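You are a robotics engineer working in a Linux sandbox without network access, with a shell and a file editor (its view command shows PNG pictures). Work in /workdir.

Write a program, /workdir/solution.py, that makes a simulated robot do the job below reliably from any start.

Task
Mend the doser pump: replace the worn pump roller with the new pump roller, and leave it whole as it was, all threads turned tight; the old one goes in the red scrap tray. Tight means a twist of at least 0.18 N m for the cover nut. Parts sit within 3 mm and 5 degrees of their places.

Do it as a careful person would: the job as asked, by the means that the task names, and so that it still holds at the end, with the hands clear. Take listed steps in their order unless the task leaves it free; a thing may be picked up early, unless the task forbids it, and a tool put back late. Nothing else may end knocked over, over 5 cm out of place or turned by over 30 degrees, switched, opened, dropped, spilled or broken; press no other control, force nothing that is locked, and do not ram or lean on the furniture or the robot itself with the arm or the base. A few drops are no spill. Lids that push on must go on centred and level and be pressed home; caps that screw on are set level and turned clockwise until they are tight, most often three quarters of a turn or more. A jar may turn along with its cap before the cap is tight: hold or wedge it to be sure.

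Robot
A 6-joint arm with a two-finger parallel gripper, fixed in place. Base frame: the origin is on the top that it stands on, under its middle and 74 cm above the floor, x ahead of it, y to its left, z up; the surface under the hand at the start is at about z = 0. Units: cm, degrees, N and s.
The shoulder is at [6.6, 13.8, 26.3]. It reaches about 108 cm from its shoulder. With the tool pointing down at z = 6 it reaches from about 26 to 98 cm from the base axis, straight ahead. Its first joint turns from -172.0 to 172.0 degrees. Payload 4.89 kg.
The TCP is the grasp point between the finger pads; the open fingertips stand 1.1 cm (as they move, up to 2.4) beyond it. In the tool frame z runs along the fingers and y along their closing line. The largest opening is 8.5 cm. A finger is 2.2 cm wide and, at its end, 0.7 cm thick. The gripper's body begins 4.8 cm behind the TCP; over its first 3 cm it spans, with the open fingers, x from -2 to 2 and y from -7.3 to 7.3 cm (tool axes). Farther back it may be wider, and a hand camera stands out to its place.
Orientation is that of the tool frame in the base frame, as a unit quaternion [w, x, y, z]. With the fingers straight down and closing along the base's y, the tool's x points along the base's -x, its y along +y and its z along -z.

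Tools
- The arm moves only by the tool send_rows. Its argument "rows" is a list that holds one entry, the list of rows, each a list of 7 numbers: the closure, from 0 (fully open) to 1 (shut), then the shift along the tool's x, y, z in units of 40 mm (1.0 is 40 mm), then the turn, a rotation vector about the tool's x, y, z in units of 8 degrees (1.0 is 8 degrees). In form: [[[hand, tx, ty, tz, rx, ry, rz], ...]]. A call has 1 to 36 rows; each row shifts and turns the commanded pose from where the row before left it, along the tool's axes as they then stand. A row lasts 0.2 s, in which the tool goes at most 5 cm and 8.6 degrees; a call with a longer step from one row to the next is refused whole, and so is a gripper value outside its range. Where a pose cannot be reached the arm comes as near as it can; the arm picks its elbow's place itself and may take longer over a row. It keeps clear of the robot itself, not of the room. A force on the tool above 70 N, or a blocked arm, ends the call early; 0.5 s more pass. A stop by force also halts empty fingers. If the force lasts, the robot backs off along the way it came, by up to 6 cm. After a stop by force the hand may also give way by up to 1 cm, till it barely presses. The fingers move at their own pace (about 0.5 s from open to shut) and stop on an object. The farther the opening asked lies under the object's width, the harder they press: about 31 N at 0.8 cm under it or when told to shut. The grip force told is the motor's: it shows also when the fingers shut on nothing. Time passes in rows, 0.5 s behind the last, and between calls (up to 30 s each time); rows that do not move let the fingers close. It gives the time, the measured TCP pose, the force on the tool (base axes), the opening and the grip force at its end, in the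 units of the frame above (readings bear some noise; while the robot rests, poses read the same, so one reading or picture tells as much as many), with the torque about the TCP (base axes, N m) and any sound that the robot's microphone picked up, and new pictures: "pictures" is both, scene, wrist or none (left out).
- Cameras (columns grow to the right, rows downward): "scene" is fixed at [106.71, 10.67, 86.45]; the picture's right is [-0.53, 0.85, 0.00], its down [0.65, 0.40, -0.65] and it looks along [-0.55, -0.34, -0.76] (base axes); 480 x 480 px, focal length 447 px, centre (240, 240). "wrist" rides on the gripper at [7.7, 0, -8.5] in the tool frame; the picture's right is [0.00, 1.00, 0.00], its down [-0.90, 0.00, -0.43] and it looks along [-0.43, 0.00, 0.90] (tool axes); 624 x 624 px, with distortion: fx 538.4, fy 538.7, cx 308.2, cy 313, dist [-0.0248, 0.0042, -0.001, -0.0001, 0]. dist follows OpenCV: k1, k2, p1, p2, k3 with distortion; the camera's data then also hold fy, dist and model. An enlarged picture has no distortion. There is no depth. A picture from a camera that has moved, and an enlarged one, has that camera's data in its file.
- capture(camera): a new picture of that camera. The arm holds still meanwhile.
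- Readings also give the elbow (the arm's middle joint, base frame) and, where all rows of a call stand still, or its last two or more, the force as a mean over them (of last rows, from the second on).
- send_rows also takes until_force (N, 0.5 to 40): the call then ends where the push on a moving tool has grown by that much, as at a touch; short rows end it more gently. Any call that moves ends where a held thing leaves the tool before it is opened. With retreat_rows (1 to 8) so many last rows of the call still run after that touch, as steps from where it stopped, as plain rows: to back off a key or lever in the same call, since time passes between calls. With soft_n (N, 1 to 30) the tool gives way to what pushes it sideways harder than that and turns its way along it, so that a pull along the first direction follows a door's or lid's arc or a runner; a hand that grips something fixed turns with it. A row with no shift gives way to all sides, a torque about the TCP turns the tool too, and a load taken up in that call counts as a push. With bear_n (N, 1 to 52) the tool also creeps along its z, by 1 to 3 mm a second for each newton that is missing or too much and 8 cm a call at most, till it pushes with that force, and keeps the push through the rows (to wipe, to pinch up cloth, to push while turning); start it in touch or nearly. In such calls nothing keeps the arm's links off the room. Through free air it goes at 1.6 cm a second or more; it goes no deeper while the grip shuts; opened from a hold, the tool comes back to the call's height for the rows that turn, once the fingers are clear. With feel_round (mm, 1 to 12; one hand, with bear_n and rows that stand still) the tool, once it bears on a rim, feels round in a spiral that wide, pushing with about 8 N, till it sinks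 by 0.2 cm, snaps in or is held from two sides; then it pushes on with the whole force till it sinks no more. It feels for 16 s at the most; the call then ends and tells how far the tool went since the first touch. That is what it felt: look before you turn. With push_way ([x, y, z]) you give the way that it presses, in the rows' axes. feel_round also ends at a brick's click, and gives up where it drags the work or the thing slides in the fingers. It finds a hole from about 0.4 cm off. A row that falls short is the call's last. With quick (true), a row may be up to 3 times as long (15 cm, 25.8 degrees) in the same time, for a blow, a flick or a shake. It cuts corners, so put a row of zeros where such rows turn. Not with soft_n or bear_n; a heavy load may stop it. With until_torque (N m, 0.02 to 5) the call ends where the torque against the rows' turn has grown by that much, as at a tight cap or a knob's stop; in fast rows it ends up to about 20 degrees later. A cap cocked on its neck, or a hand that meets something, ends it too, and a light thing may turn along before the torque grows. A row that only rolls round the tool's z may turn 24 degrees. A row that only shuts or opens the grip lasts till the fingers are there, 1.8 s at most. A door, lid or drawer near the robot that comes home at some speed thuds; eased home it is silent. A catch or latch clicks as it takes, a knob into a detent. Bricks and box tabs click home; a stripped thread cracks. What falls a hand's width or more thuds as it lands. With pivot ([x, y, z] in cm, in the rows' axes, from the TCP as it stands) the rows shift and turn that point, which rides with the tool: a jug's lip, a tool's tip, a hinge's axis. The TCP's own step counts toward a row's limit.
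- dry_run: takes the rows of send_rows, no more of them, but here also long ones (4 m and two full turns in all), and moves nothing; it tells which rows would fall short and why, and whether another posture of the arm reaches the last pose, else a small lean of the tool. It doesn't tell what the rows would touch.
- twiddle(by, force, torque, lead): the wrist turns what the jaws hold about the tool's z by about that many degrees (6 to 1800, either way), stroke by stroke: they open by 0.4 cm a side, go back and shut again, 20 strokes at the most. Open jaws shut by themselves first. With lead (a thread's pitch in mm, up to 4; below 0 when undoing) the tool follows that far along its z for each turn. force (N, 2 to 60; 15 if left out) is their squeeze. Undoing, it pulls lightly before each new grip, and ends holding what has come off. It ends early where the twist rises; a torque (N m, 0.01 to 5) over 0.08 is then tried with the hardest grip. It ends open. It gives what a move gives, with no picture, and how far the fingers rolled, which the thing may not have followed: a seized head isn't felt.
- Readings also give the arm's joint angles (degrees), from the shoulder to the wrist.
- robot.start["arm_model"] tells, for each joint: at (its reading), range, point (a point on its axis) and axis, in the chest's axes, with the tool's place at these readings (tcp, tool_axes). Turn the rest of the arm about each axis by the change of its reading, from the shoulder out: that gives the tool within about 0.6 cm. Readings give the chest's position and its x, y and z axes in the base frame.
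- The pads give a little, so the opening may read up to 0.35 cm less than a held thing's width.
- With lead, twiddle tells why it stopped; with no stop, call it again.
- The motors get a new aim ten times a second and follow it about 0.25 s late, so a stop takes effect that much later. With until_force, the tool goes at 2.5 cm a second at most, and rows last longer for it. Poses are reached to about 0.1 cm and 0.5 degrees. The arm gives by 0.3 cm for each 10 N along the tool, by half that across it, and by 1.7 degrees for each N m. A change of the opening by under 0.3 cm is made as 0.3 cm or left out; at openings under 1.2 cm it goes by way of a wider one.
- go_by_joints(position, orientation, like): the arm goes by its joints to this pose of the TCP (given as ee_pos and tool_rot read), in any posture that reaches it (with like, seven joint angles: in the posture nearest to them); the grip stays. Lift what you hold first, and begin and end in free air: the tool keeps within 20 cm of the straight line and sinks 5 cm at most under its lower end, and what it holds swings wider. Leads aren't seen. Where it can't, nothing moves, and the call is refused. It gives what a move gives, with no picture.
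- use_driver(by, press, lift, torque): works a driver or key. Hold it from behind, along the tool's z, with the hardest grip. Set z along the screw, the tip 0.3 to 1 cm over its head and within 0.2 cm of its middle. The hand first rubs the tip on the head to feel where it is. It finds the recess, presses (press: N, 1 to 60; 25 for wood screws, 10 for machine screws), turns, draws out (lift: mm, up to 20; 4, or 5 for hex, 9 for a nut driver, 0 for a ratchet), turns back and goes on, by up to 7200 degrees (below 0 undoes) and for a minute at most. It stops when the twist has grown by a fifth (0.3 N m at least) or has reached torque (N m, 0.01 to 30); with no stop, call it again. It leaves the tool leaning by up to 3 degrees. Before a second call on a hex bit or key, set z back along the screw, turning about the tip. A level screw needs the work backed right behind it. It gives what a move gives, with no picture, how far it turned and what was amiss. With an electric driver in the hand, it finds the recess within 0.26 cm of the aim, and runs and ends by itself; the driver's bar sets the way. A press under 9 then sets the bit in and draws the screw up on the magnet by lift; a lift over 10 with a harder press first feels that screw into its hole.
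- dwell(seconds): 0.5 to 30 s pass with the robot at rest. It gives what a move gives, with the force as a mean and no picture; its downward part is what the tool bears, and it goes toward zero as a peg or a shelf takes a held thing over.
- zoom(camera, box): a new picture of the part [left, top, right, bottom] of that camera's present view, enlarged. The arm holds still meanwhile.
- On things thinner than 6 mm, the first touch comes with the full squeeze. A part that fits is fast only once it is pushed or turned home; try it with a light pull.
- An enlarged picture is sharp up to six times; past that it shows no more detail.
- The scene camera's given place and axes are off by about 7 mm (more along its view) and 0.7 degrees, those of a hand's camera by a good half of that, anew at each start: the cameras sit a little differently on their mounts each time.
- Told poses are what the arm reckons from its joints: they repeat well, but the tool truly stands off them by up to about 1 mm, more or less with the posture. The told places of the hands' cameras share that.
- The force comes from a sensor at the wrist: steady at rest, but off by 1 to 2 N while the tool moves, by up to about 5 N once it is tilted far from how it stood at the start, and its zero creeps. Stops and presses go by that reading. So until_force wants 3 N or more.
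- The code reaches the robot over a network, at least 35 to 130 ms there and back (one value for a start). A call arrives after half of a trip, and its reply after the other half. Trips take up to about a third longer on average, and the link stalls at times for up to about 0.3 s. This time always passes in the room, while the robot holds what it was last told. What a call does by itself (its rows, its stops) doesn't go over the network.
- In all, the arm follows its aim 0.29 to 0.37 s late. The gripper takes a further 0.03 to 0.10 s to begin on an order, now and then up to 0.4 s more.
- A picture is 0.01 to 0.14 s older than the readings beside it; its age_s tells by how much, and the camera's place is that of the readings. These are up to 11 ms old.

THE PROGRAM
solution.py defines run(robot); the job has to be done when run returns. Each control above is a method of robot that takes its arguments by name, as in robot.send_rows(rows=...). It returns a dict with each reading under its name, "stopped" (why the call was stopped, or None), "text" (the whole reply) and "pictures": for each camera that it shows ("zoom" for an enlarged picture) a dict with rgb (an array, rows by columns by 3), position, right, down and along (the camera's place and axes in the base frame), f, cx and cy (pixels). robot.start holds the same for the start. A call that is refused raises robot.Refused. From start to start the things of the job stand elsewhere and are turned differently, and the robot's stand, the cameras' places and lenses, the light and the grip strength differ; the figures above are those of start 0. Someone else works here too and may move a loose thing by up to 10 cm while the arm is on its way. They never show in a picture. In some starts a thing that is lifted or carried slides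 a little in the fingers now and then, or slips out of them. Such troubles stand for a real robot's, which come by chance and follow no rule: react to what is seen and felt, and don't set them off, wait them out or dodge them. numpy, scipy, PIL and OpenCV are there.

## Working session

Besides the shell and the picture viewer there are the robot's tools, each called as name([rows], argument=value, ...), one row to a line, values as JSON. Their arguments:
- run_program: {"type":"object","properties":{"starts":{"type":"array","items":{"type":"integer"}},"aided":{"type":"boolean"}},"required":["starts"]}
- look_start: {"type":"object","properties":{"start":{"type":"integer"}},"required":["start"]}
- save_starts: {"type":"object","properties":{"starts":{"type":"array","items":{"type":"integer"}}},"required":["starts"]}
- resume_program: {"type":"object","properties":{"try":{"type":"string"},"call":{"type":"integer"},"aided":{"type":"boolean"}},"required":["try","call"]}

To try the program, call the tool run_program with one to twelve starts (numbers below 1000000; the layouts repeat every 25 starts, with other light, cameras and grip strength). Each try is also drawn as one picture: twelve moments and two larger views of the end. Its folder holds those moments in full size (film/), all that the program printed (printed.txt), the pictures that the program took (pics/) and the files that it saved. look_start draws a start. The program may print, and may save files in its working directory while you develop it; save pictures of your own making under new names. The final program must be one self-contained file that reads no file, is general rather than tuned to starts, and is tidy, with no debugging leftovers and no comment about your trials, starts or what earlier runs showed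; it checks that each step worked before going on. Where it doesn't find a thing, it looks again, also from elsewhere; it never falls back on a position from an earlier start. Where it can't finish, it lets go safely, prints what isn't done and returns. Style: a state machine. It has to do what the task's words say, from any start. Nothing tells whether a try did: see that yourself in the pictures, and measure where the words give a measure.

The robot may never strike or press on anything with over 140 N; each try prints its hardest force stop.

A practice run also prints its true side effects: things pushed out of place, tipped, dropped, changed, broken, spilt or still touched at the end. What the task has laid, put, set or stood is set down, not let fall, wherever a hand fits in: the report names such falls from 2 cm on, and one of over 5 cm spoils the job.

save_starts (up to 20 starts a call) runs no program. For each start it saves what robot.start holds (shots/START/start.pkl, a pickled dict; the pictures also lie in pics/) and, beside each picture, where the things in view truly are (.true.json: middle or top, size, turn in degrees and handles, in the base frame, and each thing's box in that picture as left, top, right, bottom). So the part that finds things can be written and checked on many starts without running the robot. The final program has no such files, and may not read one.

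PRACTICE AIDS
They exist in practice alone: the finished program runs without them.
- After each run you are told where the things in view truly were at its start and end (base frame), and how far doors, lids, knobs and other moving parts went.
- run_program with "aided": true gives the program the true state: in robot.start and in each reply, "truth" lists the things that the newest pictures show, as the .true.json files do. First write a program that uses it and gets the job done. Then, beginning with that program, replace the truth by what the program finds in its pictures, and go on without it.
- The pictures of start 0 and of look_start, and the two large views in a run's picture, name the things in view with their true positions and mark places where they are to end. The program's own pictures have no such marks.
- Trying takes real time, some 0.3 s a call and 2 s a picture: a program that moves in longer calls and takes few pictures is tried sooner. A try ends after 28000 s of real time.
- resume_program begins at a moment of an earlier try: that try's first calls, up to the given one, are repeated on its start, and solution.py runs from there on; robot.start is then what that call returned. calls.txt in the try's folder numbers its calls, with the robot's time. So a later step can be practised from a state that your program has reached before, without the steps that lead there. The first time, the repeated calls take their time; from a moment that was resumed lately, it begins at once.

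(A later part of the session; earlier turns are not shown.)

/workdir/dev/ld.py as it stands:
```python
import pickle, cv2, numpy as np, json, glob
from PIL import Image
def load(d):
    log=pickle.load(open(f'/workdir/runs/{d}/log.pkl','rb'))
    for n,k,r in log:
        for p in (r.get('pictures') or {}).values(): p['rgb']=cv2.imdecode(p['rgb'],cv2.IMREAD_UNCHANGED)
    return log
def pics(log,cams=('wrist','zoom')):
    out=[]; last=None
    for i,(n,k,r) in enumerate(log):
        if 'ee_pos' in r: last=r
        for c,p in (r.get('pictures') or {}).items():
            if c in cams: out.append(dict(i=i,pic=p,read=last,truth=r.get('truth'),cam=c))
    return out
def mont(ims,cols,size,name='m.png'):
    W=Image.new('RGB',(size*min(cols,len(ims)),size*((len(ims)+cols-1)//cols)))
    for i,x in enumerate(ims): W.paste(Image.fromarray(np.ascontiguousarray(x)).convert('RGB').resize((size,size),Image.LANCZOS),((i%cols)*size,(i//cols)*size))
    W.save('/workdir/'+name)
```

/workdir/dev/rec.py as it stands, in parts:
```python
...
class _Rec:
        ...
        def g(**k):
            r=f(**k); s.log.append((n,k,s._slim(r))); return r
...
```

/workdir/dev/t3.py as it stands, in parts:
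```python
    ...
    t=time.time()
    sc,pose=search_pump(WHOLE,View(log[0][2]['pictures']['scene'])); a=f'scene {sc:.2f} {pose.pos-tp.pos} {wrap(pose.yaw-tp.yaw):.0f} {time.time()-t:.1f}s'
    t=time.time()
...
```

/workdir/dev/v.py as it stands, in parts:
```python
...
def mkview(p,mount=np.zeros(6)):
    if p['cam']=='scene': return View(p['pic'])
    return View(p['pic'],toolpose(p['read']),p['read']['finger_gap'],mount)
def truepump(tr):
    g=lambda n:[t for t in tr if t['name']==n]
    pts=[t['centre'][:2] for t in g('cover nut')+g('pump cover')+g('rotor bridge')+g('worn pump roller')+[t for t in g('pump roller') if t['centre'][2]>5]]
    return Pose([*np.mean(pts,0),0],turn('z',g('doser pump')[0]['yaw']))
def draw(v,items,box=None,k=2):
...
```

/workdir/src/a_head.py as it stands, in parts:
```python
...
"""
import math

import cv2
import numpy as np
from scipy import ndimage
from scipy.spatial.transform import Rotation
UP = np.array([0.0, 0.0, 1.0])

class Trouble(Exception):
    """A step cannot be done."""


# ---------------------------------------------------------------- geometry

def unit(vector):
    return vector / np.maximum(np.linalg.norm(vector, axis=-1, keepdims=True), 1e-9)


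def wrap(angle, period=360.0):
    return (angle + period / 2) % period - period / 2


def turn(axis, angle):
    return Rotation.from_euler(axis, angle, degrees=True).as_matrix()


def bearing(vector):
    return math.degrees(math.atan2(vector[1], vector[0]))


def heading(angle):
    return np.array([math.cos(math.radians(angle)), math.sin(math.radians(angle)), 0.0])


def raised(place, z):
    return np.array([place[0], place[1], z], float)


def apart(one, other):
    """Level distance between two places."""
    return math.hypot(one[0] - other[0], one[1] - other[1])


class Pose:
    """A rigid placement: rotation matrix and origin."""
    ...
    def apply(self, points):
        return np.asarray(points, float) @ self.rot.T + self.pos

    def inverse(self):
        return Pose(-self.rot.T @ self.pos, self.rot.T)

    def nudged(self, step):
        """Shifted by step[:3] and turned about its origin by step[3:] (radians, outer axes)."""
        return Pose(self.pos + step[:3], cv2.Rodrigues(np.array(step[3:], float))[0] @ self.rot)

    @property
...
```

View /workdir/m.png

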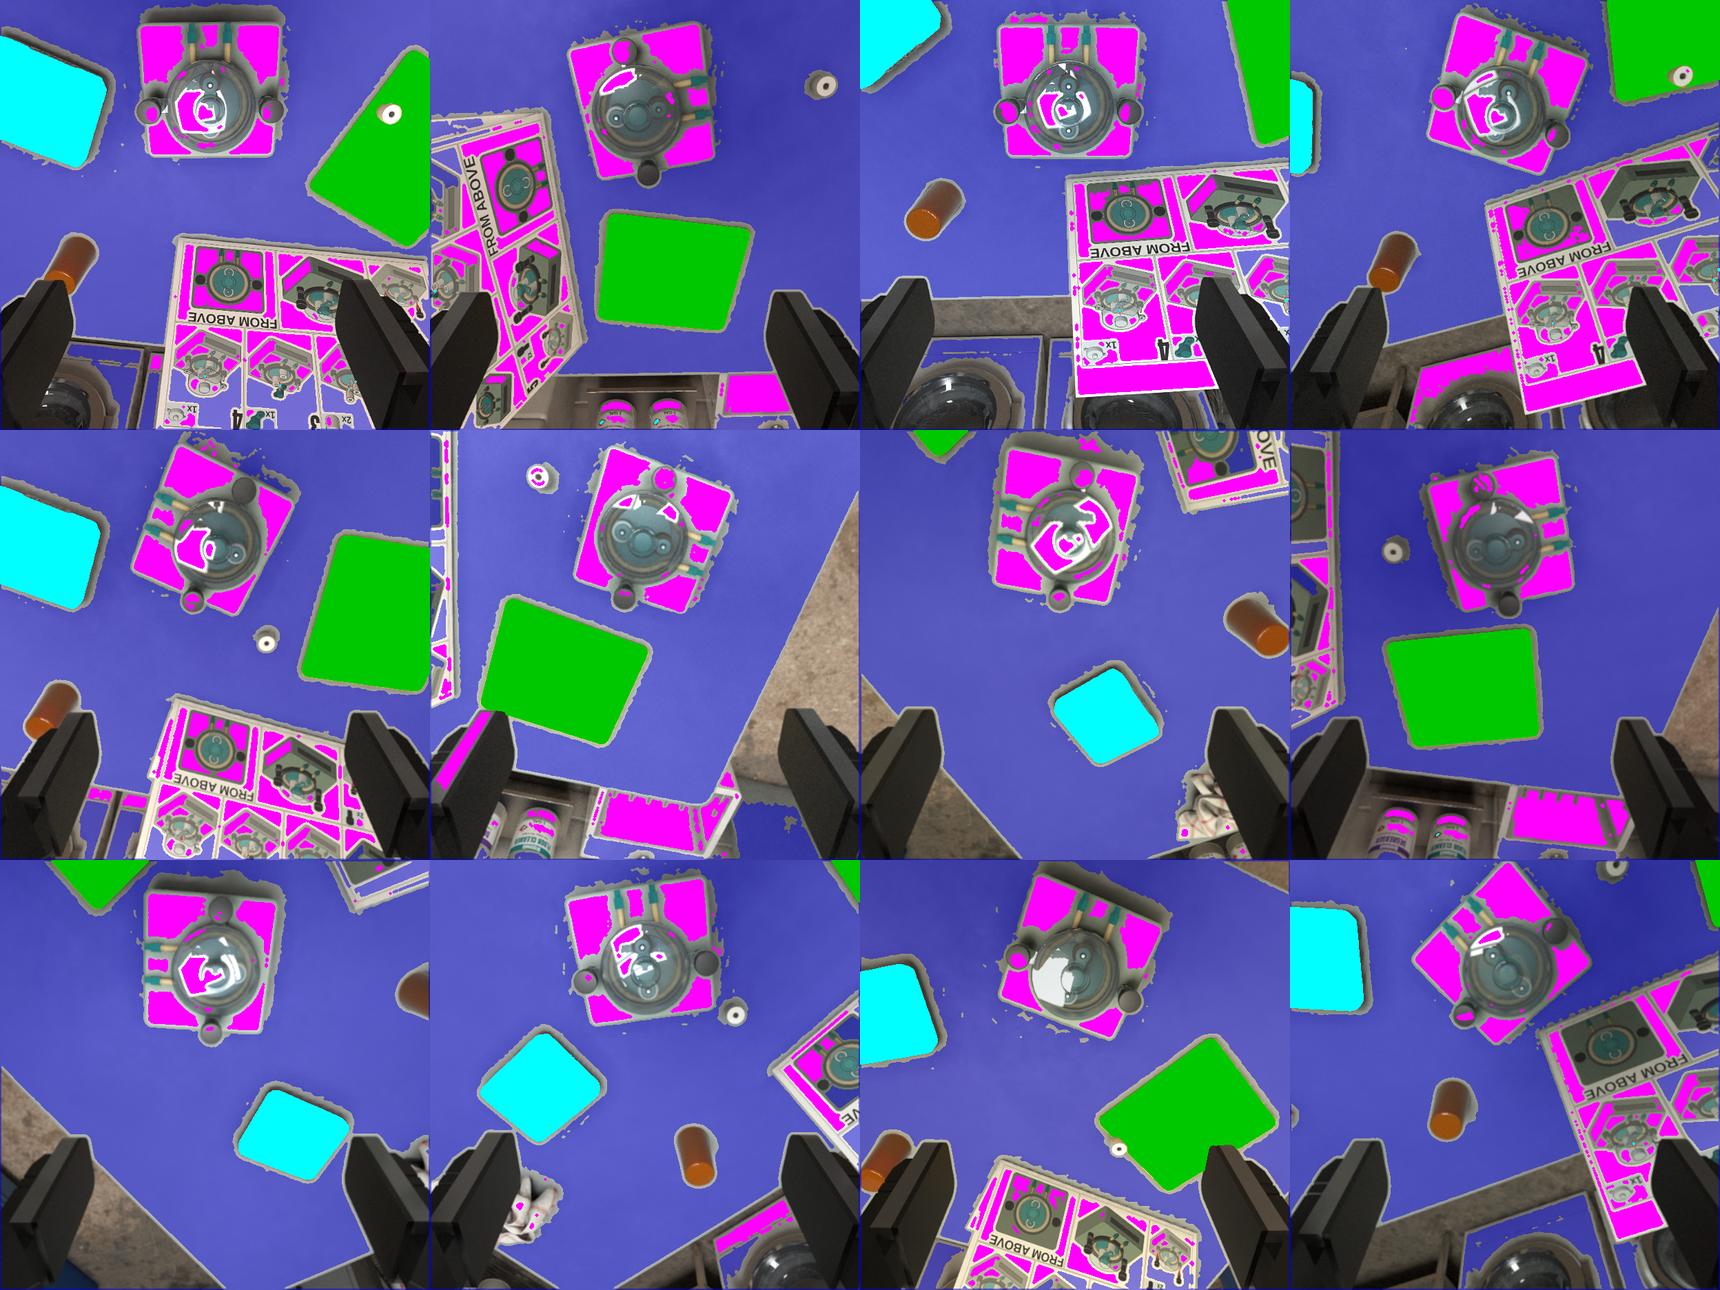

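```bash
cd /workdir; python - <<'E'
import re
s=open('src/a_head.py').read()
s=s.replace('''import math

import cv2''','''import math
from dataclasses import dataclass
from functools import cached_property

import cv2''')
s=s.replace('''class Trouble(Exception):
    """A step cannot be done."""
''','''class Trouble(Exception):
    """A step cannot be done."""


class Slipped(Exception):
    """The held part has left the fingers."""
''')
s=s.replace('''    def nudged(self, step):
        """Shifted by step[:3] and turned about its origin by step[3:] (radians, outer axes)."""
        return Pose(self.pos + step[:3], cv2.Rodrigues(np.array(step[3:], float))[0] @ self.rot)
''','''    def nudged(self, step, axes=np.eye(3)):
        """Shifted by step[:3] and turned about its origin by step[3:] (radians), in the given axes."""
        return Pose(self.pos + axes @ step[:3], cv2.Rodrigues(axes @ step[3:])[0] @ self.rot)

    def lifted(self, height):
        return Pose(self.pos + height * UP, self.rot)
''')
open('src/a_head.py','w').write(s)
E
cat > src/b_shape.py <<'E'
# ---------------------------------------------------------------- models

def circle(x, y, radius, z):
    count = int(np.clip(22 * radius, 14, 72))
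    angle = (np.arange(count) + 0.5) * 2 * np.pi / count
    cos, sin, zero = np.cos(angle), np.sin(angle), np.zeros(count)
    return np.c_[x + radius * cos, y + radius * sin, z + zero], np.c_[-sin, cos, zero]


def line(start, end, spacing=0.3):
    start, end = np.array(start, float), np.array(end, float)
    count = max(2, round(np.linalg.norm(end - start) / spacing))
    share = (np.arange(count)[:, None] + 0.5) / count
    return start + share * (end - start), np.tile(unit(end - start), (count, 1))


class Shape:
    """Edges of a thing: upright drums (x, y, radius, foot, top) and marks (points, tangents).

    Drums hide what lies behind them, glass drums do not."""

    def __init__(self, drums=(), glass=(), marks=()):
        self.drums, self.glass, self.marks = list(drums), list(glass), list(marks)

    def __add__(self, other):
        return Shape(self.drums + other.drums, self.glass + other.glass, self.marks + other.marks)

    def at(self, x, y, z):
        def shifted(drums):
            return [(a + x, b + y, r, foot + z, top + z) for a, b, r, foot, top in drums]
        marks = [(points + (x, y, z), tangents) for points, tangents in self.marks]
        return Shape(shifted(self.drums), shifted(self.glass), marks)

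    def swollen(self, margin):
        """A solid that wraps the shape, glass and all."""
        return Shape([(x, y, r + margin, foot - margin, top + margin)
                      for x, y, r, foot, top in self.drums + self.glass])

    def outline(self, eye):
        """Points and tangents of the edges seen from eye, all in the shape's frame."""
        edges = list(self.marks)
        for x, y, radius, foot, top in self.drums + self.glass:
            edges += [circle(x, y, radius, foot), circle(x, y, radius, top)]
            distance = apart(eye, (x, y))
            if distance > 1.5 * radius:
                spread = math.degrees(math.acos(radius / distance))
                for side in (-spread, spread):
                    at = (x, y, 0) + radius * heading(bearing(eye[:2] - (x, y)) + side)
                    edges.append(line(raised(at, foot), raised(at, top)))
        points, tangents = (np.vstack(column) for column in zip(*edges))
        seen = ~self.hides(points, eye)
        return points[seen], tangents[seen]

    def hides(self, points, eye):
        way = eye - points
        way[np.abs(way) < 1e-9] = 1e-9
        hidden = np.zeros(points.shape[:-1], bool)
        for x, y, radius, foot, top in self.drums:
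            off = points[..., :2] - (x, y)
            a, b = (way[..., :2] ** 2).sum(-1), (off * way[..., :2]).sum(-1)
            root = np.sqrt(np.maximum(b * b - a * ((off ** 2).sum(-1) - (radius - 0.02) ** 2), 0))
            low, high = ((z - points[..., 2]) / way[..., 2] for z in (foot + 0.02, top - 0.02))
            enter = np.maximum(np.maximum((-b - root) / a, np.minimum(low, high)), 0)
            hidden |= np.minimum((-b + root) / a, np.maximum(low, high)) > enter
        return hidden


@dataclass
class Kind:
    """A sort of part. Its frame has z along its bore and the origin under its foot."""
    shape: Shape
    height: float
    radius: float       # of its footprint
    width: float        # where it is gripped
    bite: float         # how far the fingertips reach below its top
    across: float       # the hand's yaw in the part's frame, for a grip on the pump
    is_round: bool
    rests: list         # ways to lie: tilt, and the height of its middle


# The pump's frame lies on the table under the rotor, x towards a stud, the hoses at -y.
STUD_X, PIN_Y = 6.8, 2.5
BODY_TOP, RING_TOP, STUD_TOP, PIN_TOP, COVER_TOP, PUMP_TOP = 5.8, 7.2, 9.2, 9.5, 10.0, 11.6
ROLLER_SEAT, BRIDGE_SEAT, COVER_SEAT, NUT_SEAT = 6.2, 8.6, 7.2, 7.7
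BOARD_TOP, TRAY_FLOOR, TRAY_RIM = 0.8, 0.4, 3.0
PITCH = 0.125

HOUSING = Shape(
    drums=[(x, 0, 0.9, BODY_TOP, RING_TOP) for x in (STUD_X, -STUD_X)] + [(0, 0, 5.2, BODY_TOP, RING_TOP)],
    marks=[circle(0, 0, 4.6, RING_TOP)]
    + [line((-7.4, y, 5.65), (7.4, y, 5.65), 0.7) for y in (-8.94, 6.94)]
    + [line((x, -8, 5.65), (x, 6, 5.65), 0.7) for x in (-8.34, 8.34)])
PUMP_BULK = Shape([(0, 0, 5.4, 0, PUMP_TOP), (STUD_X, 0, 1.5, 0, PUMP_TOP), (-STUD_X, 0, 1.5, 0, PUMP_TOP),
                   (0, -1, 9.2, 0, 7.2)] + [(x, y, 3.0, 0, BODY_TOP) for x in (6, -6) for y in (4.6, -6.6)])
PUMP_COLOURS = [
    ("green", BODY_TOP, lambda x, y: (abs(x) < 8) & (abs(y + 1) < 7.6) & (np.hypot(x, y) > 8)),
    ("teal", 6.6, lambda x, y: (abs(abs(x) - 2) < 0.6) & (abs(y + 7.7) < 0.9)),
    ("glass", 8.0, lambda x, y: np.hypot(x, y) < 4.5),
    ("black", 9.0, lambda x, y: np.hypot(abs(x) - STUD_X, y) < 1.0)]

NUT = Kind(
    Shape(drums=[(0, 0, 0.78, 0, 2.6), (0, 0, 1.295, 2.6, 3.83)]),
    height=3.83, radius=1.3, width=2.6, bite=1.2, across=0, is_round=True,
    rests=[(0, 1.92), (85, 1.2), (180, 1.92)])
COVER = Kind(
    Shape(glass=[(0, 0, 5.18, 0, 2.77), (0, 0, 1.67, 2.8, 4.35)] + [(x, 0, 1.0, 0, 0.5) for x in (STUD_X, -STUD_X)]),
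    height=4.35, radius=7.8, width=3.4, bite=1.3, across=90, is_round=False,
    rests=[(0, 2.18)])
BRIDGE = Kind(
    Shape(drums=[(0, 0, 1.08, 0.5, 2.05)] + [(0, y, 0.9, 0, 0.5) for y in (PIN_Y, -PIN_Y)],
          marks=[circle(0, y, 0.42, z) for y in (PIN_Y, -PIN_Y) for z in (0, 0.5)]
          + [line((x, y, 0.5), (x, 1.8 * y, 0.5)) for x in (0.6, -0.6) for y in (1, -1)]),
    height=2.05, radius=3.4, width=2.2, bite=1.3, across=90, is_round=False,
    rests=[(0, 1.03), (90, 1.08), (180, 1.03)])
ROLLER = Kind(
    Shape(drums=[(0, 0, 1.25, 0, 2.39)], marks=[circle(0, 0, 0.42, z) for z in (0, 2.39)]),
    height=2.39, radius=1.25, width=2.5, bite=1.15, across=90, is_round=True,
    rests=[(0, 1.2), (25, 1.6), (90, 1.25)])


E
cat > src/c_view.py <<'E'
# ---------------------------------------------------------------- pictures

def tip_length(gap):
    """How far the fingertips stand beyond the TCP at this opening."""
    return float(np.interp(gap, [0, 2.5, 4, 5.5, 7, 8.5], [2.4, 2.36, 2.22, 1.98, 1.62, 1.1]))


def sample(image, pixels):
    flat = pixels.reshape(-1, 2).astype(np.float32)
    padded = np.pad(flat, ((0, -len(flat) % 1024), (0, 0))).reshape(-1, 1024, 2)
    values = cv2.remap(image, padded, None, cv2.INTER_LINEAR, borderMode=cv2.BORDER_REPLICATE)
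    return values.reshape(-1, *image.shape[2:])[:len(flat)].reshape(*pixels.shape[:-1], *image.shape[2:])


def table_grey(rgb, cast=None):
    """Colour of the table, the commonest grey of a picture; cast is its hue where that is known."""
    pixels = rgb.reshape(-1, 3)[::7] + 1
    hue = pixels if cast is None else pixels / cast
    off = np.abs(hue / hue.sum(1, keepdims=True) - 1 / 3).max(1)
    grey = (off < (0.045 if cast is None else 0.025)) & (pixels.mean(1) > 0.6 * np.median(pixels))
    colour = np.median(pixels[grey] if grey.sum() > 50 else pixels, axis=0)
    return colour if cast is None else cast * colour.mean() / cast.mean()


def tint(colours, name):
    """How well colours, relative to the table's, suit a colour name: from 0 to 1."""
    red, green, blue = np.moveaxis(colours, -1, 0) / (colours.sum(-1) + 0.1)
    value = {
        "green": lambda: np.minimum((green - red) / 0.02, (colours[..., 1] - 0.6) / 0.2),
        "teal": lambda: (np.minimum(green, blue) - red - 0.06) / 0.1,
        "glass": lambda: (blue - red) / 0.04,
        "brown": lambda: np.minimum(red - green, 2 * (green - blue)) / 0.1,
        "red": lambda: (red - green - 2 * np.abs(green - blue) - 0.1) / 0.15,
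        "yellow": lambda: np.minimum(green - blue - 0.1, 0.2 - (red - green)) / 0.06,
        "black": lambda: (0.95 - colours.max(-1)) / 0.6,
        "white": lambda: (colours.min(-1) - 0.8) / 0.7,
    }[name]()
    return np.clip(value, 0, 1).astype(np.float32)


class View:
    """A picture with its camera. Tool, gap and blocks (shape, pose) tell what is in the camera's way."""

    def __init__(self, picture, tool=None, gap=None, mount=np.zeros(6), cast=None):
        self.rgb = np.asarray(picture["rgb"], np.float32)
        self.focal = np.array([picture["f"], picture.get("fy", picture["f"])])
        self.centre = np.array([picture["cx"], picture["cy"]]) - 0.5
        self.dist = np.array(picture.get("dist", np.zeros(5)), float)
        axes = np.column_stack([picture["right"], picture["down"], picture["along"]])
        self.told = Pose(picture["position"], Rotation.from_matrix(axes).as_matrix())
        self.tool, self.gap, self.cast, self.blocks = tool, gap, cast, []
        self.camera = self.mounted(mount)
        self.slopes = {}

    def mounted(self, mount):
        return self.told @ Pose().nudged(mount)

    def behind(self, *blocks):
        """The same view with more things in its way."""
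        view = copy.copy(self)
        view.blocks = self.blocks + list(blocks)
        return view

    @cached_property
    def colours(self):
        return ((cv2.GaussianBlur(self.rgb, (0, 0), 1.0) + 1) / table_grey(self.rgb, self.cast)).astype(np.float32)

    @cached_property
    def smooth(self):
        """Where the picture has no edges."""
        across, down, grain = self.slope(1.5)
        rough = np.sqrt((across ** 2 + down ** 2).sum(-1)) > 3 * grain + 0.012 * self.rgb.mean(-1)
        return ~ndimage.binary_closing(ndimage.binary_opening(rough), iterations=2)

    def project(self, points, camera=None):
        camera = camera or self.camera
        local = (points - camera.pos) @ camera.rot
        depth = np.maximum(local[..., 2], 0.1)
        x, y = np.clip(local[..., 0] / depth, -1.5, 1.5), np.clip(local[..., 1] / depth, -1.5, 1.5)
        k1, k2, p1, p2, k3 = self.dist
        r2 = x * x + y * y
        gain = 1 + r2 * (k1 + r2 * (k2 + r2 * k3))
        bent = np.stack([x * gain + 2 * p1 * x * y + p2 * (r2 + 2 * x * x),
                         y * gain + p1 * (r2 + 2 * y * y) + 2 * p2 * x * y], -1)
        return bent * self.focal + self.centre

    def scale(self, place):
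        """Pixels per cm at a place."""
        return self.focal[0] / np.linalg.norm(place - self.camera.pos)

    def read(self, layer, points):
        """A layer of the picture, read off at points in the room."""
        return sample(layer.astype(np.float32), self.project(points))

    def shows(self, points):
        pixels = self.project(points)
        shown = ((pixels > 3) & (pixels < np.array(self.rgb.shape[1::-1]) - 4)).all(-1)
        inside = points[shown]
        hidden = np.zeros(len(inside), bool) if self.tool is None else self.behind_fingers(inside)
        for shape, pose in self.blocks:
            hidden |= shape.hides(pose.inverse().apply(inside), pose.inverse().apply(self.camera.pos))
        shown[shown.copy()] = ~hidden
        return shown

    def behind_fingers(self, points):
        eye = self.tool.inverse().apply(self.camera.pos)
        way = self.tool.inverse().apply(points) - eye
        way[np.abs(way) < 1e-9] = 1e-9
        half, tip = self.gap / 2, tip_length(self.gap)
        hidden = np.zeros(len(points), bool)
        for side in (1, -1):
            for corners in ([(-1.3, half - 0.08, -6), (1.3, half + 1.0, tip + 0.15)],
                            [(-1.3, half + 0.5, -6), (1.3, half + 1.8, tip - 1.2)],
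                            [(-2.2, half - 0.3, -6), (2.2, half + 4.0, tip - 3.6)]):
                low, high = ((np.array(corner) * (1, side, 1) - eye) / way for corner in corners)
                enter, leave = np.minimum(low, high).max(-1), np.maximum(low, high).min(-1)
                hidden |= (enter < leave) & (enter < 1)
        return hidden

    def slope(self, blur):
        """Colour gradients across and down at this blur, and the level of their grain."""
        if blur not in self.slopes:
            smooth = cv2.GaussianBlur(self.rgb, (0, 0), blur)
            across, down = (cv2.Scharr(smooth, cv2.CV_32F, *way, scale=blur / 32) for way in ((1, 0), (0, 1)))
            grain = np.percentile(np.sqrt((across ** 2 + down ** 2).sum(-1)), 35)
            self.slopes[blur] = across, down, max(float(grain), 0.25)
        return self.slopes[blur]

    def strength(self, pixels, normals, blur):
        """Gradient along the normals less that across them, in units of the grain."""
        across, down, grain = self.slope(blur)
        gx, gy = sample(across, pixels), sample(down, pixels)
        nx, ny = normals[..., :1], normals[..., 1:]
        along = np.linalg.norm(gx * nx + gy * ny, axis=-1)
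        return (along - np.linalg.norm(gy * nx - gx * ny, axis=-1)) / grain

    def edges(self, shape, pose):
        """The shape's visible edge points in its own frame, their pixels and picture normals."""
        points, tangents = shape.outline(pose.inverse().apply(self.camera.pos))
        shown = self.shows(pose.apply(points))
        points, tangents = points[shown], tangents[shown]
        pixels = self.project(pose.apply(points))
        run = unit(self.project(pose.apply(points + 0.01 * tangents)) - pixels)
        return points, pixels, run[:, ::-1] * (1, -1)

    def match(self, shape, pose, reach):
        """For each edge point, the picture's best edge within reach pixels along its normal."""
        points, pixels, normals = self.edges(shape, pose)
        if len(points) == 0:
            return points, pixels, normals, np.zeros(0)
        steps = np.arange(-reach - 1, reach + 1.1, 0.5)
        probes = pixels[:, None] + steps[:, None] * normals[:, None]
        side = 1.5 * normals[:, None, ::-1] * (1, -1)
        profile = sum(self.strength(probes + k * side, normals[:, None], 1.0) for k in (-1, 0, 1)) / 3
        before, middle, after = profile[:, :-2], profile[:, 1:-1], profile[:, 2:]
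        peaks = np.where((middle >= before) & (middle > after), np.maximum(middle, 0), 0)
        best = np.argmax(np.sqrt(peaks) * np.exp(-(steps[1:-1] / reach) ** 2), axis=1)
        index = np.arange(len(points)), best
        bend = np.minimum(before[index] - 2 * middle[index] + after[index], -1e-6)
        offset = steps[1:-1][best] + np.clip(0.25 * (before[index] - after[index]) / bend, -0.5, 0.5)
        return points, pixels + offset[:, None] * normals, normals, np.clip((peaks[index] - 1.2) / 3, 0, 1)

    def hits(self, shape, pose):
        """For each visible edge point of the shape, whether it lies on an edge of the picture."""
        slack = max(1.3, 0.05 * self.scale(pose.pos))
        points, found, _, weights = self.match(shape, pose, math.ceil(slack) + 1)
        miss = np.linalg.norm(found - self.project(pose.apply(points)), axis=1)
        return np.minimum(2 * weights, 1) * (miss < slack)


def support(shape, pose, views):
    """Share of the shape's visible edges that the pictures bear out."""
    hits = np.concatenate([view.hits(shape, pose) for view in views])
    return float(hits.sum() / max(len(hits), 30))


def fit(shape, pose, views, slack, reach=0.4, axes=np.eye(3), mount=None):
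    """Move the pose till the shape's edges lie on the pictures' edges.

    slack holds how far it may shift (cm) and turn (degrees) along and about the given axes.
    With mount, the hand camera's mounting error is fitted too and returned with the pose."""
    spread = np.r_[slack[:3], np.radians(slack[3:])]
    state = np.zeros(6)
    if mount is not None:
        spread = np.r_[spread, [0.5] * 3, [0.012] * 3]
        state = np.r_[state, mount]
    spread = np.maximum(spread, 1e-5)
    for share in (1, 1, 0.6, 0.35, 0.2, 0):
        if mount is not None:
            for view in views:
                view.camera = view.mounted(state[6:])
        widths = [max(2, round(share * reach * view.scale(pose.pos))) for view in views]
        matches = [view.match(shape, pose.nudged(state[:6], axes), width) for view, width in zip(views, widths)]
        trust = np.concatenate([match[3] for match in matches])
        softness = np.concatenate([np.full(len(match[3]), 0.3 * width) for match, width in zip(matches, widths)])

        def misses(values):
            placed = pose.nudged(values[:6], axes)
            cameras = [None if mount is None else view.mounted(values[6:]) for view in views]
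            return np.concatenate([((view.project(placed.apply(points), camera) - found) * normals).sum(1)
                                   for view, camera, (points, found, normals, _) in zip(views, cameras, matches)])

        miss = misses(state)
        slopes = np.column_stack([(misses(state + step) - miss) / 1e-4 for step in 1e-4 * np.eye(len(state))])
        step = np.zeros(len(state))
        for _ in range(5):
            weighted = slopes.T * trust / (1 + ((miss + slopes @ step) / softness) ** 2) / 4
            step = -np.linalg.solve(weighted @ slopes + np.diag(spread ** -2), weighted @ miss + state / spread ** 2)
        state = state + step
    placed = pose.nudged(state[:6], axes)
    return placed if mount is None else (placed, state[6:])


def scan(shape, views, poses, shifts, step):
    """Slide each pose by all the shifts, which lie step apart; the best of each, the best first."""
    ranked = []
    for pose in poses:
        total, count = np.zeros(len(shifts)), 0
        for view in views:
            points, _, normals = view.edges(shape, pose)
            if len(points):
                keep = np.linspace(0, len(points) - 1, min(len(points), 70)).astype(int)
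                pixels = view.project(pose.apply(points[keep]) + shifts[:, None])
                blur = float(np.clip(round(0.5 * step * view.scale(pose.pos)), 1, 5))
                strength = np.maximum(view.strength(pixels, normals[keep], blur), 0)
                total, count = total + (strength / (strength + 4)).sum(1), count + len(keep)
        ranked.append((total.max() / max(count, 30), Pose(pose.pos + shifts[total.argmax()], pose.rot)))
    return [pose for _, pose in sorted(ranked, key=lambda entry: -entry[0])]


E
sed -i 's/^import math$/import copy\nimport math/' src/a_head.py; rm src/d_colour.py
cat > src/d_find.py <<'E'
# ---------------------------------------------------------------- finding things

CELL = 0.5


def plane(centre, span, z, step=CELL):
    """A level square of points round a centre; the first index runs along x."""
    side = np.arange(-span, span + step / 2, step)
    x, y = np.meshgrid(centre[0] + side, centre[1] + side, indexing="ij")
    return np.stack([x, y, np.full_like(x, z)], -1)


def painted(views, colour, points):
    """The mean tint that the pictures show at the points, and whether any shows them."""
    shown = [view.shows(points) for view in views]
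    total = sum(view.read(tint(view.colours, colour), points) * mask for view, mask in zip(views, shown))
    return (total / np.maximum(sum(shown), 1)).astype(np.float32), sum(shown) > 0


def search_pump(view, centre, span):
    """Where the pump's colour pattern fits one picture best: a score and the rough pose."""
    layers = [painted([view], colour, plane(centre, span, z))[0] for colour, z, _ in PUMP_COLOURS]
    places, stencil = plane(centre, span, 0), plane((0, 0), 12, 0)
    best = 0.0, None
    for yaw in range(0, 360, 4):
        x, y, _ = np.moveaxis(stencil @ turn("z", yaw), -1, 0)
        score = 1.0
        for layer, (_, _, region) in zip(layers, PUMP_COLOURS):
            kernel = region(x, y).astype(np.float32)
            score = score * cv2.filter2D(layer, -1, kernel / kernel.sum(), borderType=cv2.BORDER_CONSTANT)
        if score.max() > best[0]:
            best = score.max(), Pose(places[np.unravel_index(score.argmax(), score.shape)], turn("z", yaw))
    return best


def search_tray(views, centre, span):
    """The middle of the red tray, or None."""
    places = plane(centre, span, TRAY_RIM / 2)
    red = ndimage.binary_closing(painted(views, "red", places)[0] > 0.4, iterations=2)
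    depth = ndimage.distance_transform_edt(red) * CELL
    return raised(places[depth > depth.max() - 0.8].mean(0), TRAY_FLOOR) if depth.max() > 3.5 else None


def patches(part, views, centre, span, floor, count):
    """The places where a patch of the part's colour and size stands out most."""
    places = plane(centre, span, floor + 0.7 * part.kind.height)
    layer, shown = painted(views, part.colour, places)
    sigma = 0.45 * min(part.kind.radius, 5) / CELL
    inner, outer = (ndimage.gaussian_filter(layer, size) / (ndimage.gaussian_filter(shown * 1.0, size) + 0.05)
                    for size in (sigma, 3 * sigma))
    relief = (inner - outer) * shown
    peaks = (relief == ndimage.maximum_filter(relief, int(4 * sigma) + 1)) & (relief > 0.02)
    return places[peaks][np.argsort(-relief[peaks])][:count]


def resting_poses(kind, place, floor):
    """The ways in which a part may lie on a floor, with its middle over the place."""
    poses = []
    for tilt, height in kind.rests:
        upright = tilt % 180 == 0
        yaws = [0] if upright and kind.is_round else range(0, 180, 10) if upright else range(0, 360, 24)
        poses += [Pose(raised(place, floor + height), turn("z", yaw) @ turn("y", tilt))
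                  @ Pose((0, 0, -kind.height / 2)) for yaw in yaws]
    return poses


def colour_score(part, pose, views):
    """How well the colour inside the part's outline suits it."""
    kind = part.kind
    ring = circle(0, 0, 0.33 * kind.width, kind.height - 0.1)[0]
    points = pose.apply(np.vstack([ring, ring * (1, 1, 0.6)]))
    layer, shown = painted(views, part.colour, points)
    return float(layer[shown].mean()) if shown.any() else 0.0


def refine(part, pose, views, reach=0.4):
    """Fit a resting part to the pictures: its support and its pose."""
    lean = 0 if pose.tilt < 3 else 8
    slack = (0.5, 0.5, 0.15, lean, lean, 0 if part.kind.is_round and not lean else 6)
    pose = fit(part.kind.shape, pose, views, slack, reach)
    suits = min(1.0, colour_score(part, pose, views) / 0.25)
    return support(part.kind.shape, pose, views) * suits, pose


def search_part(part, views, centre, span, floors, count=4):
    """Look for a part round a centre, on floors of about one height: its support and its pose."""
    shifts = plane((0, 0), 1.25, 0, 0.25).reshape(-1, 3)
    best = 0.0, None
    for place in patches(part, views, centre, span, np.mean(floors), count):
        seeing = [view for view in views if view.shows(place[None])[0]]
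        poses = [pose for floor in floors for pose in resting_poses(part.kind, place, floor)]
        for pose in scan(part.kind.shape, seeing, poses, shifts, 0.25)[:4]:
            best = max(best, refine(part, pose, seeing), key=lambda entry: entry[0])
        if best[0] > SURE:
            break
    return best


SURE = 0.7


E
cat > dev/t4.py <<'E'
exec(open('/workdir/dev/v.py').read())
import time,types
WHOLE=HOUSING+NUT.shape.at(6.8,0,7.7)+NUT.shape.at(-6.8,0,7.7)+COVER.shape.at(0,0,7.2)
HEADS=Shape([(x,0,1.295,10.3,11.53) for x in (6.8,-6.8)])
out={}
for s in range(12):
    log=load(f'009_start{s}'); P=pics(log); tp=truepump(log[0][2]['truth']); V=[mkview(p) for p in P[1:9]]
    cast=np.median([(g:=table_grey(v.rgb))/g.mean() for v in V[:4]],0)
    for v in V: v.cast=cast
    t=time.time(); a,p0=search_pump(View(log[0][2]['pictures']['scene']),(55,0),65)
    R=[search_pump(v,p0.pos,15) for v in V[:4]]
    pose=Pose(np.mean([p.pos for _,p in R],0),turn('z',bearing(sum(p.rot[:,0] for _,p in R))))
    e=(pose.pos-tp.pos)[:2],round(wrap(pose.yaw-tp.yaw))
    pose,m=fit(HEADS,pose,V[:4],[1,1,0,0,0,5],reach=1.0,mount=np.zeros(6))
    pose,m=fit(HEADS,pose,V,[1,1,0,0,0,5],reach=0.6,mount=m)
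    p2,m2=fit(WHOLE,pose,V,[1,1,0,0,0,3],reach=0.15,mount=m)
    print(s,f'{a:.2f}',np.round([r[0] for r in R],2),*e,(p2.pos-tp.pos)[:2],round(wrap(p2.yaw-tp.yaw),2),m2[:3]-m[:3],np.degrees(m2[3:]-m[3:]),f'{support(HEADS,p2,V):.2f} {support(WHOLE,p2,V):.2f} {time.time()-t:.0f}s')
    out[s]=(p2.pos,p2.rot,m2,cast)
pickle.dump(out,open('/workdir/dev/cal.pkl','wb'))
E
python dev/t4.py
```

```text
0 0.37 [0.22 0.16 0.25 0.22] [0.517 0.425] 2 [0.175 0.03 ] 0.48 [ 0.004 -0.004 -0.036] [-0.044 -0.022  0.031] 0.86 0.72 4s
1 0.33 [0.24 0.33 0.28 0.31] [0.217 0.167] 1 [-0.03  -0.119] -0.21 [ 0.004  0.009 -0.049] [-0.013 -0.015  0.023] 0.86 0.69 4s
2 0.35 [0.15 0.16 0.25 0.2 ] [0.125 0.267] 1 [0.025 0.104] 0.57 [-0.024  0.009 -0.063] [-0.009  0.077 -0.165] 0.83 0.69 4s
3 0.21 [0.22 0.19 0.22 0.28] [ 0.1   -0.183] -1 [ 0.112 -0.044] -0.38 [ 0.014  0.017 -0.053] [-0.008 -0.058  0.089] 0.84 0.68 4s
4 0.40 [0.18 0.21 0.21 0.17] [ 0.183 -0.017] 1 [ 0.043 -0.086] -0.26 [ 0.021  0.021 -0.076] [-0.007 -0.042 -0.015] 0.83 0.68 5s
5 0.34 [0.13 0.22 0.15 0.17] [0.75  0.108] 3 [ 0.14  -0.022] 0.38 [ 0.012  0.002 -0.04 ] [-0.027 -0.026  0.033] 0.84 0.65 4s
6 0.10 [0.27 0.21 0.23 0.32] [-0.317 -0.133] 0 [ 0.029 -0.046] -0.08 [-0.028  0.016 -0.032] [ 0.01   0.09  -0.161] 0.84 0.65 5s
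7 0.34 [0.19 0.21 0.27 0.24] [0.4   0.083] 2 [0.124 0.004] -0.31 [-0.01   0.007 -0.025] [-0.011  0.016  0.037] 0.82 0.64 4s
8 0.28 [0.19 0.13 0.21 0.24] [-0.1    0.167] 1 [-0.022  0.039] 0.02 [-0.008  0.014 -0.04 ] [ 0.006  0.016 -0.026] 0.86 0.65 4s
9 0.41 [0.19 0.15 0.19 0.21] [-0.192  0.217] 2 [-0.103 -0.083] -0.7 [-0.009  0.004 -0.042] [-0.013  0.021 -0.028] 0.87 0.70 4s
10 0.19 [0.19 0.22 0.28 0.26] [ 0.15  -0.008] 1 [-0.047 -0.125] -0.06 [ 0.014  0.015 -0.027] [-0.006 -0.039  0.07 ] 0.86 0.70 4s
11 0.50 [0.17 0.22 0.29 0.28] [ 0.242 -0.025] -1 [-0.047 -0.043] 0.16 [-0.012  0.008 -0.043] [-0.015  0.037 -0.029] 0.82 0.63 4s
```

```bash
cd /workdir; cat > src/e_chart.py <<'E'
# ---------------------------------------------------------------- free room

class Chart:
    """The table from above. Room counts as free where a camera has looked through it at bare ground."""
    LEVELS = np.array([1.0, 3.2, 4.5, 6, 8, 10, 12, 14, 16, 18, 20, 22, 24, 26, 28])
    SPAN = 62.0

    def __init__(self, views, pump):
        self.corner = pump.pos[:2] - self.SPAN
        self.cells = plane(pump.pos, self.SPAN, 0)
        local = pump.inverse().apply(self.cells)
        on_pump = (abs(local[..., 0]) < 8.4) & (abs(local[..., 1] + 1) < 8)
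        views = [view.behind((PUMP_BULK, pump)) for view in views]
        shown = [view.shows(self.cells) for view in views]
        seen = sum(shown) > 0
        plain = [self.plain(view) | ~mask for view, mask in zip(views, shown)]
        labels, _ = ndimage.label(ndimage.binary_opening(seen & np.all(plain, 0), iterations=2))
        sizes = np.bincount(labels[np.linalg.norm(local, axis=-1) < 25], minlength=2)
        self.table = np.isin(labels, 1 + np.flatnonzero(sizes[1:] * CELL ** 2 > 100))
        low = self.table | on_pump
        for colour, z in (("yellow", BOARD_TOP), ("red", TRAY_RIM / 2)):
            low |= painted(views, colour, self.cells + z * UP)[0] > 0.3
        hugging = ndimage.distance_transform_edt(~on_pump) * CELL < 3
        low = ndimage.binary_closing(low | hugging, iterations=4)
        self.distances = []
        for z in self.LEVELS:
            free = np.zeros_like(low) if z > TRAY_RIM else self.table.copy()
            for view in views if z > TRAY_RIM else []:
                free |= self.looked_through(view, low & self.in_frame(view), z)
            self.distances.append(ndimage.distance_transform_edt(free) * CELL)
        self.distances = np.array(self.distances)

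    def in_frame(self, view):
        bare = copy.copy(view)
        bare.blocks = []
        return bare.shows(self.cells)

    def plain(self, view):
        """Cells at which the picture shows even grey."""
        share = view.colours / view.colours.sum(-1, keepdims=True)
        grey = (np.abs(share - 1 / 3).max(-1) < 0.022) & (view.colours.mean(-1) > 0.55)
        return view.read(ndimage.minimum_filter(grey & view.smooth, 3), self.cells) > 0.5

    def looked_through(self, view, ground, z):
        eye = view.camera.pos
        behind = eye[:2] + (self.cells[..., :2] - eye[:2]) * eye[2] / (eye[2] - z)
        return ndimage.map_coordinates(ground, np.moveaxis((behind - self.corner) / CELL, -1, 0), order=0)

    def room(self, points, solids=()):
        """Level distance from each point to the nearest thing that may stand as high as it."""
        level = np.maximum(np.searchsorted(self.LEVELS, points[..., 2], side="right") - 1, 0)
        index = np.clip(np.round((points[..., :2] - self.corner) / CELL).astype(int), 0, len(self.cells) - 1)
        room = np.where(points[..., 2] > self.LEVELS[-1], 99.0, self.distances[level, index[..., 0], index[..., 1]])
        for x, y, radius, top in solids:
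            distance = np.hypot(points[..., 0] - x, points[..., 1] - y) - radius
            room = np.where(points[..., 2] < top, np.minimum(room, distance), room)
        return room


def clutter(views, points):
    """Share of the points at which the pictures show edges."""
    rough = np.concatenate([view.read(~view.smooth, points[view.shows(points)]) for view in views
                            if view.shows(points).any()] + [[0.0]])
    return float(rough.mean())


E
cat > dev/t5.py <<'E'
exec(open('/workdir/dev/v.py').read())
import time,types
cal=pickle.load(open('/workdir/dev/cal.pkl','rb')); ims=[]
new=types.SimpleNamespace(kind=ROLLER,colour='white')
for s in range(12):
    log=load(f'009_start{s}'); P=pics(log); pump=Pose(cal[s][0],cal[s][1]); V=[mkview(p,cal[s][2]) for p in P[1:13]]
    for v in V: v.cast=cal[s][3]
    ro=[t for p in P[::-1] for t in p['truth'] if t['name']=='pump roller' and t['centre'][2]<4][0]
    t=time.time(); W=[v.behind((PUMP_BULK,pump)) for v in V[:4]]
    sc,p=search_part(new,W,pump.pos,50,(0,BOARD_TOP),8); t1=time.time()-t
    sc2,p2=search_part(new,[v.behind((PUMP_BULK,pump)) for v in V[10:12]],p.pos,12,(0,BOARD_TOP))
    pk=patches(new,W,pump.pos,50,0.4,8); rank=[i for i,q in enumerate(pk) if apart(q,ro['centre'])<1.5]
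    t=time.time(); C=Chart(V[:4],pump); t2=time.time()-t
    tr=[t for p in P for t in p['truth'] if t['name']=='red scrap tray'][0]; y=search_tray(V[:4],pump.pos,50)
    print(s,f'{sc:.2f}',rank,p.apply([0,0,1.2])-ro['centre'],round(p.tilt),f'{sc2:.2f}',p2.apply([0,0,1.2])-ro['centre'],round(p2.tilt),ro['tilt'],f'{t1:.1f} {t2:.1f}s',(y-tr['centre'])[:2])
    h=(C.distances==0).sum(0); im=cv2.applyColorMap((h*17).astype(np.uint8),cv2.COLORMAP_TURBO)[...,::-1].copy()
    for t in [t for p in P for t in p['truth'] if 'centre' in t and t['name'] in('doser pump leaflet','doser pump','amber cup')]:
        c=Pose(t['centre'],turn('z',t['yaw'])).apply([(a*t['size'][0]/2,b*t['size'][1]/2,0) for a,b in((1,1),(1,-1),(-1,-1),(-1,1))])
        cv2.polylines(im,[np.round((c[:,:2]-C.corner)/CELL)[:,::-1].astype(np.int32)],True,(255,255,255))
    ims.append(im)
mont(ims,4,430)
E
python dev/t5.py
```

```text
0 1.00 [0] [0.191 0.131 0.076] 0 0.75 [ 0.713  0.122 -0.401] 22 0 1.4 2.3s [-0.268 -0.276]
1 0.88 [1] [ 0.039 -0.164  0.074] 0 0.55 [ 0.025 -0.235  1.241] 18 0 1.7 2.0s [-0.507  0.139]
2 0.75 [1] [-0.51   0.513  0.408] 20 0.84 [-0.024  0.108 -0.041] 0 0 1.2 2.1s [-0.87   0.352]
3 1.00 [0] [ 0.227 -0.064  0.076] 0 0.91 [ 0.128 -0.001 -0.059] 0 0 1.2 2.2s [ 0.401 -0.728]
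4 0.82 [0] [ 0.271 -0.502  0.324] 27 0.86 [ 0.04  -0.116  0.002] 0 0 1.2 2.1s [-0.28  -0.396]
5 0.74 [4] [  6.39  -26.721   0.825] 91 0.61 [  9.904 -29.736   0.818] 92 0 1.6 2.1s [-0.51  -0.306]
6 1.00 [1] [0.025 0.033 0.057] 0 0.90 [-0.003 -0.008 -0.024] 0 0 1.6 2.2s [ 0.176 -0.552]
7 0.73 [7] [ 26.172 -32.539   0.231] 82 0.62 [ 18.946 -21.523   0.248] 79 0 2.0 2.2s [-0.421  0.084]
8 0.64 [0] [-0.193  0.179  0.332] 76 0.72 [10.5    5.579  0.072] 88 90 3.6 2.2s [ 0.465 -0.465]
9 0.89 [2] [0.097 0.226 0.323] 23 0.83 [-0.112 -0.013 -0.029] 0 0 1.9 2.2s [ 0.288 -0.563]
10 0.71 [4] [ 0.325 -0.686 -0.345] 19 0.58 [ -2.855 -14.167  -0.014] 93 0 2.2 2.2s [-0.576 -0.389]Traceback (most recent call last):
  File "/workdir/dev/t5.py", line 15, in <module>
    print(s,f'{sc:.2f}',rank,p.apply([0,0,1.2])-ro['centre'],round(p.tilt),f'{sc2:.2f}',p2.apply([0,0,1.2])-ro['centre'],round(p2.tilt),ro['tilt'],f'{t1:.1f} {t2:.1f}s',(y-tr['centre'])[:2])
                                                                                        ^^^^^^^^
AttributeError: 'NoneType' object has no attribute 'apply'
```

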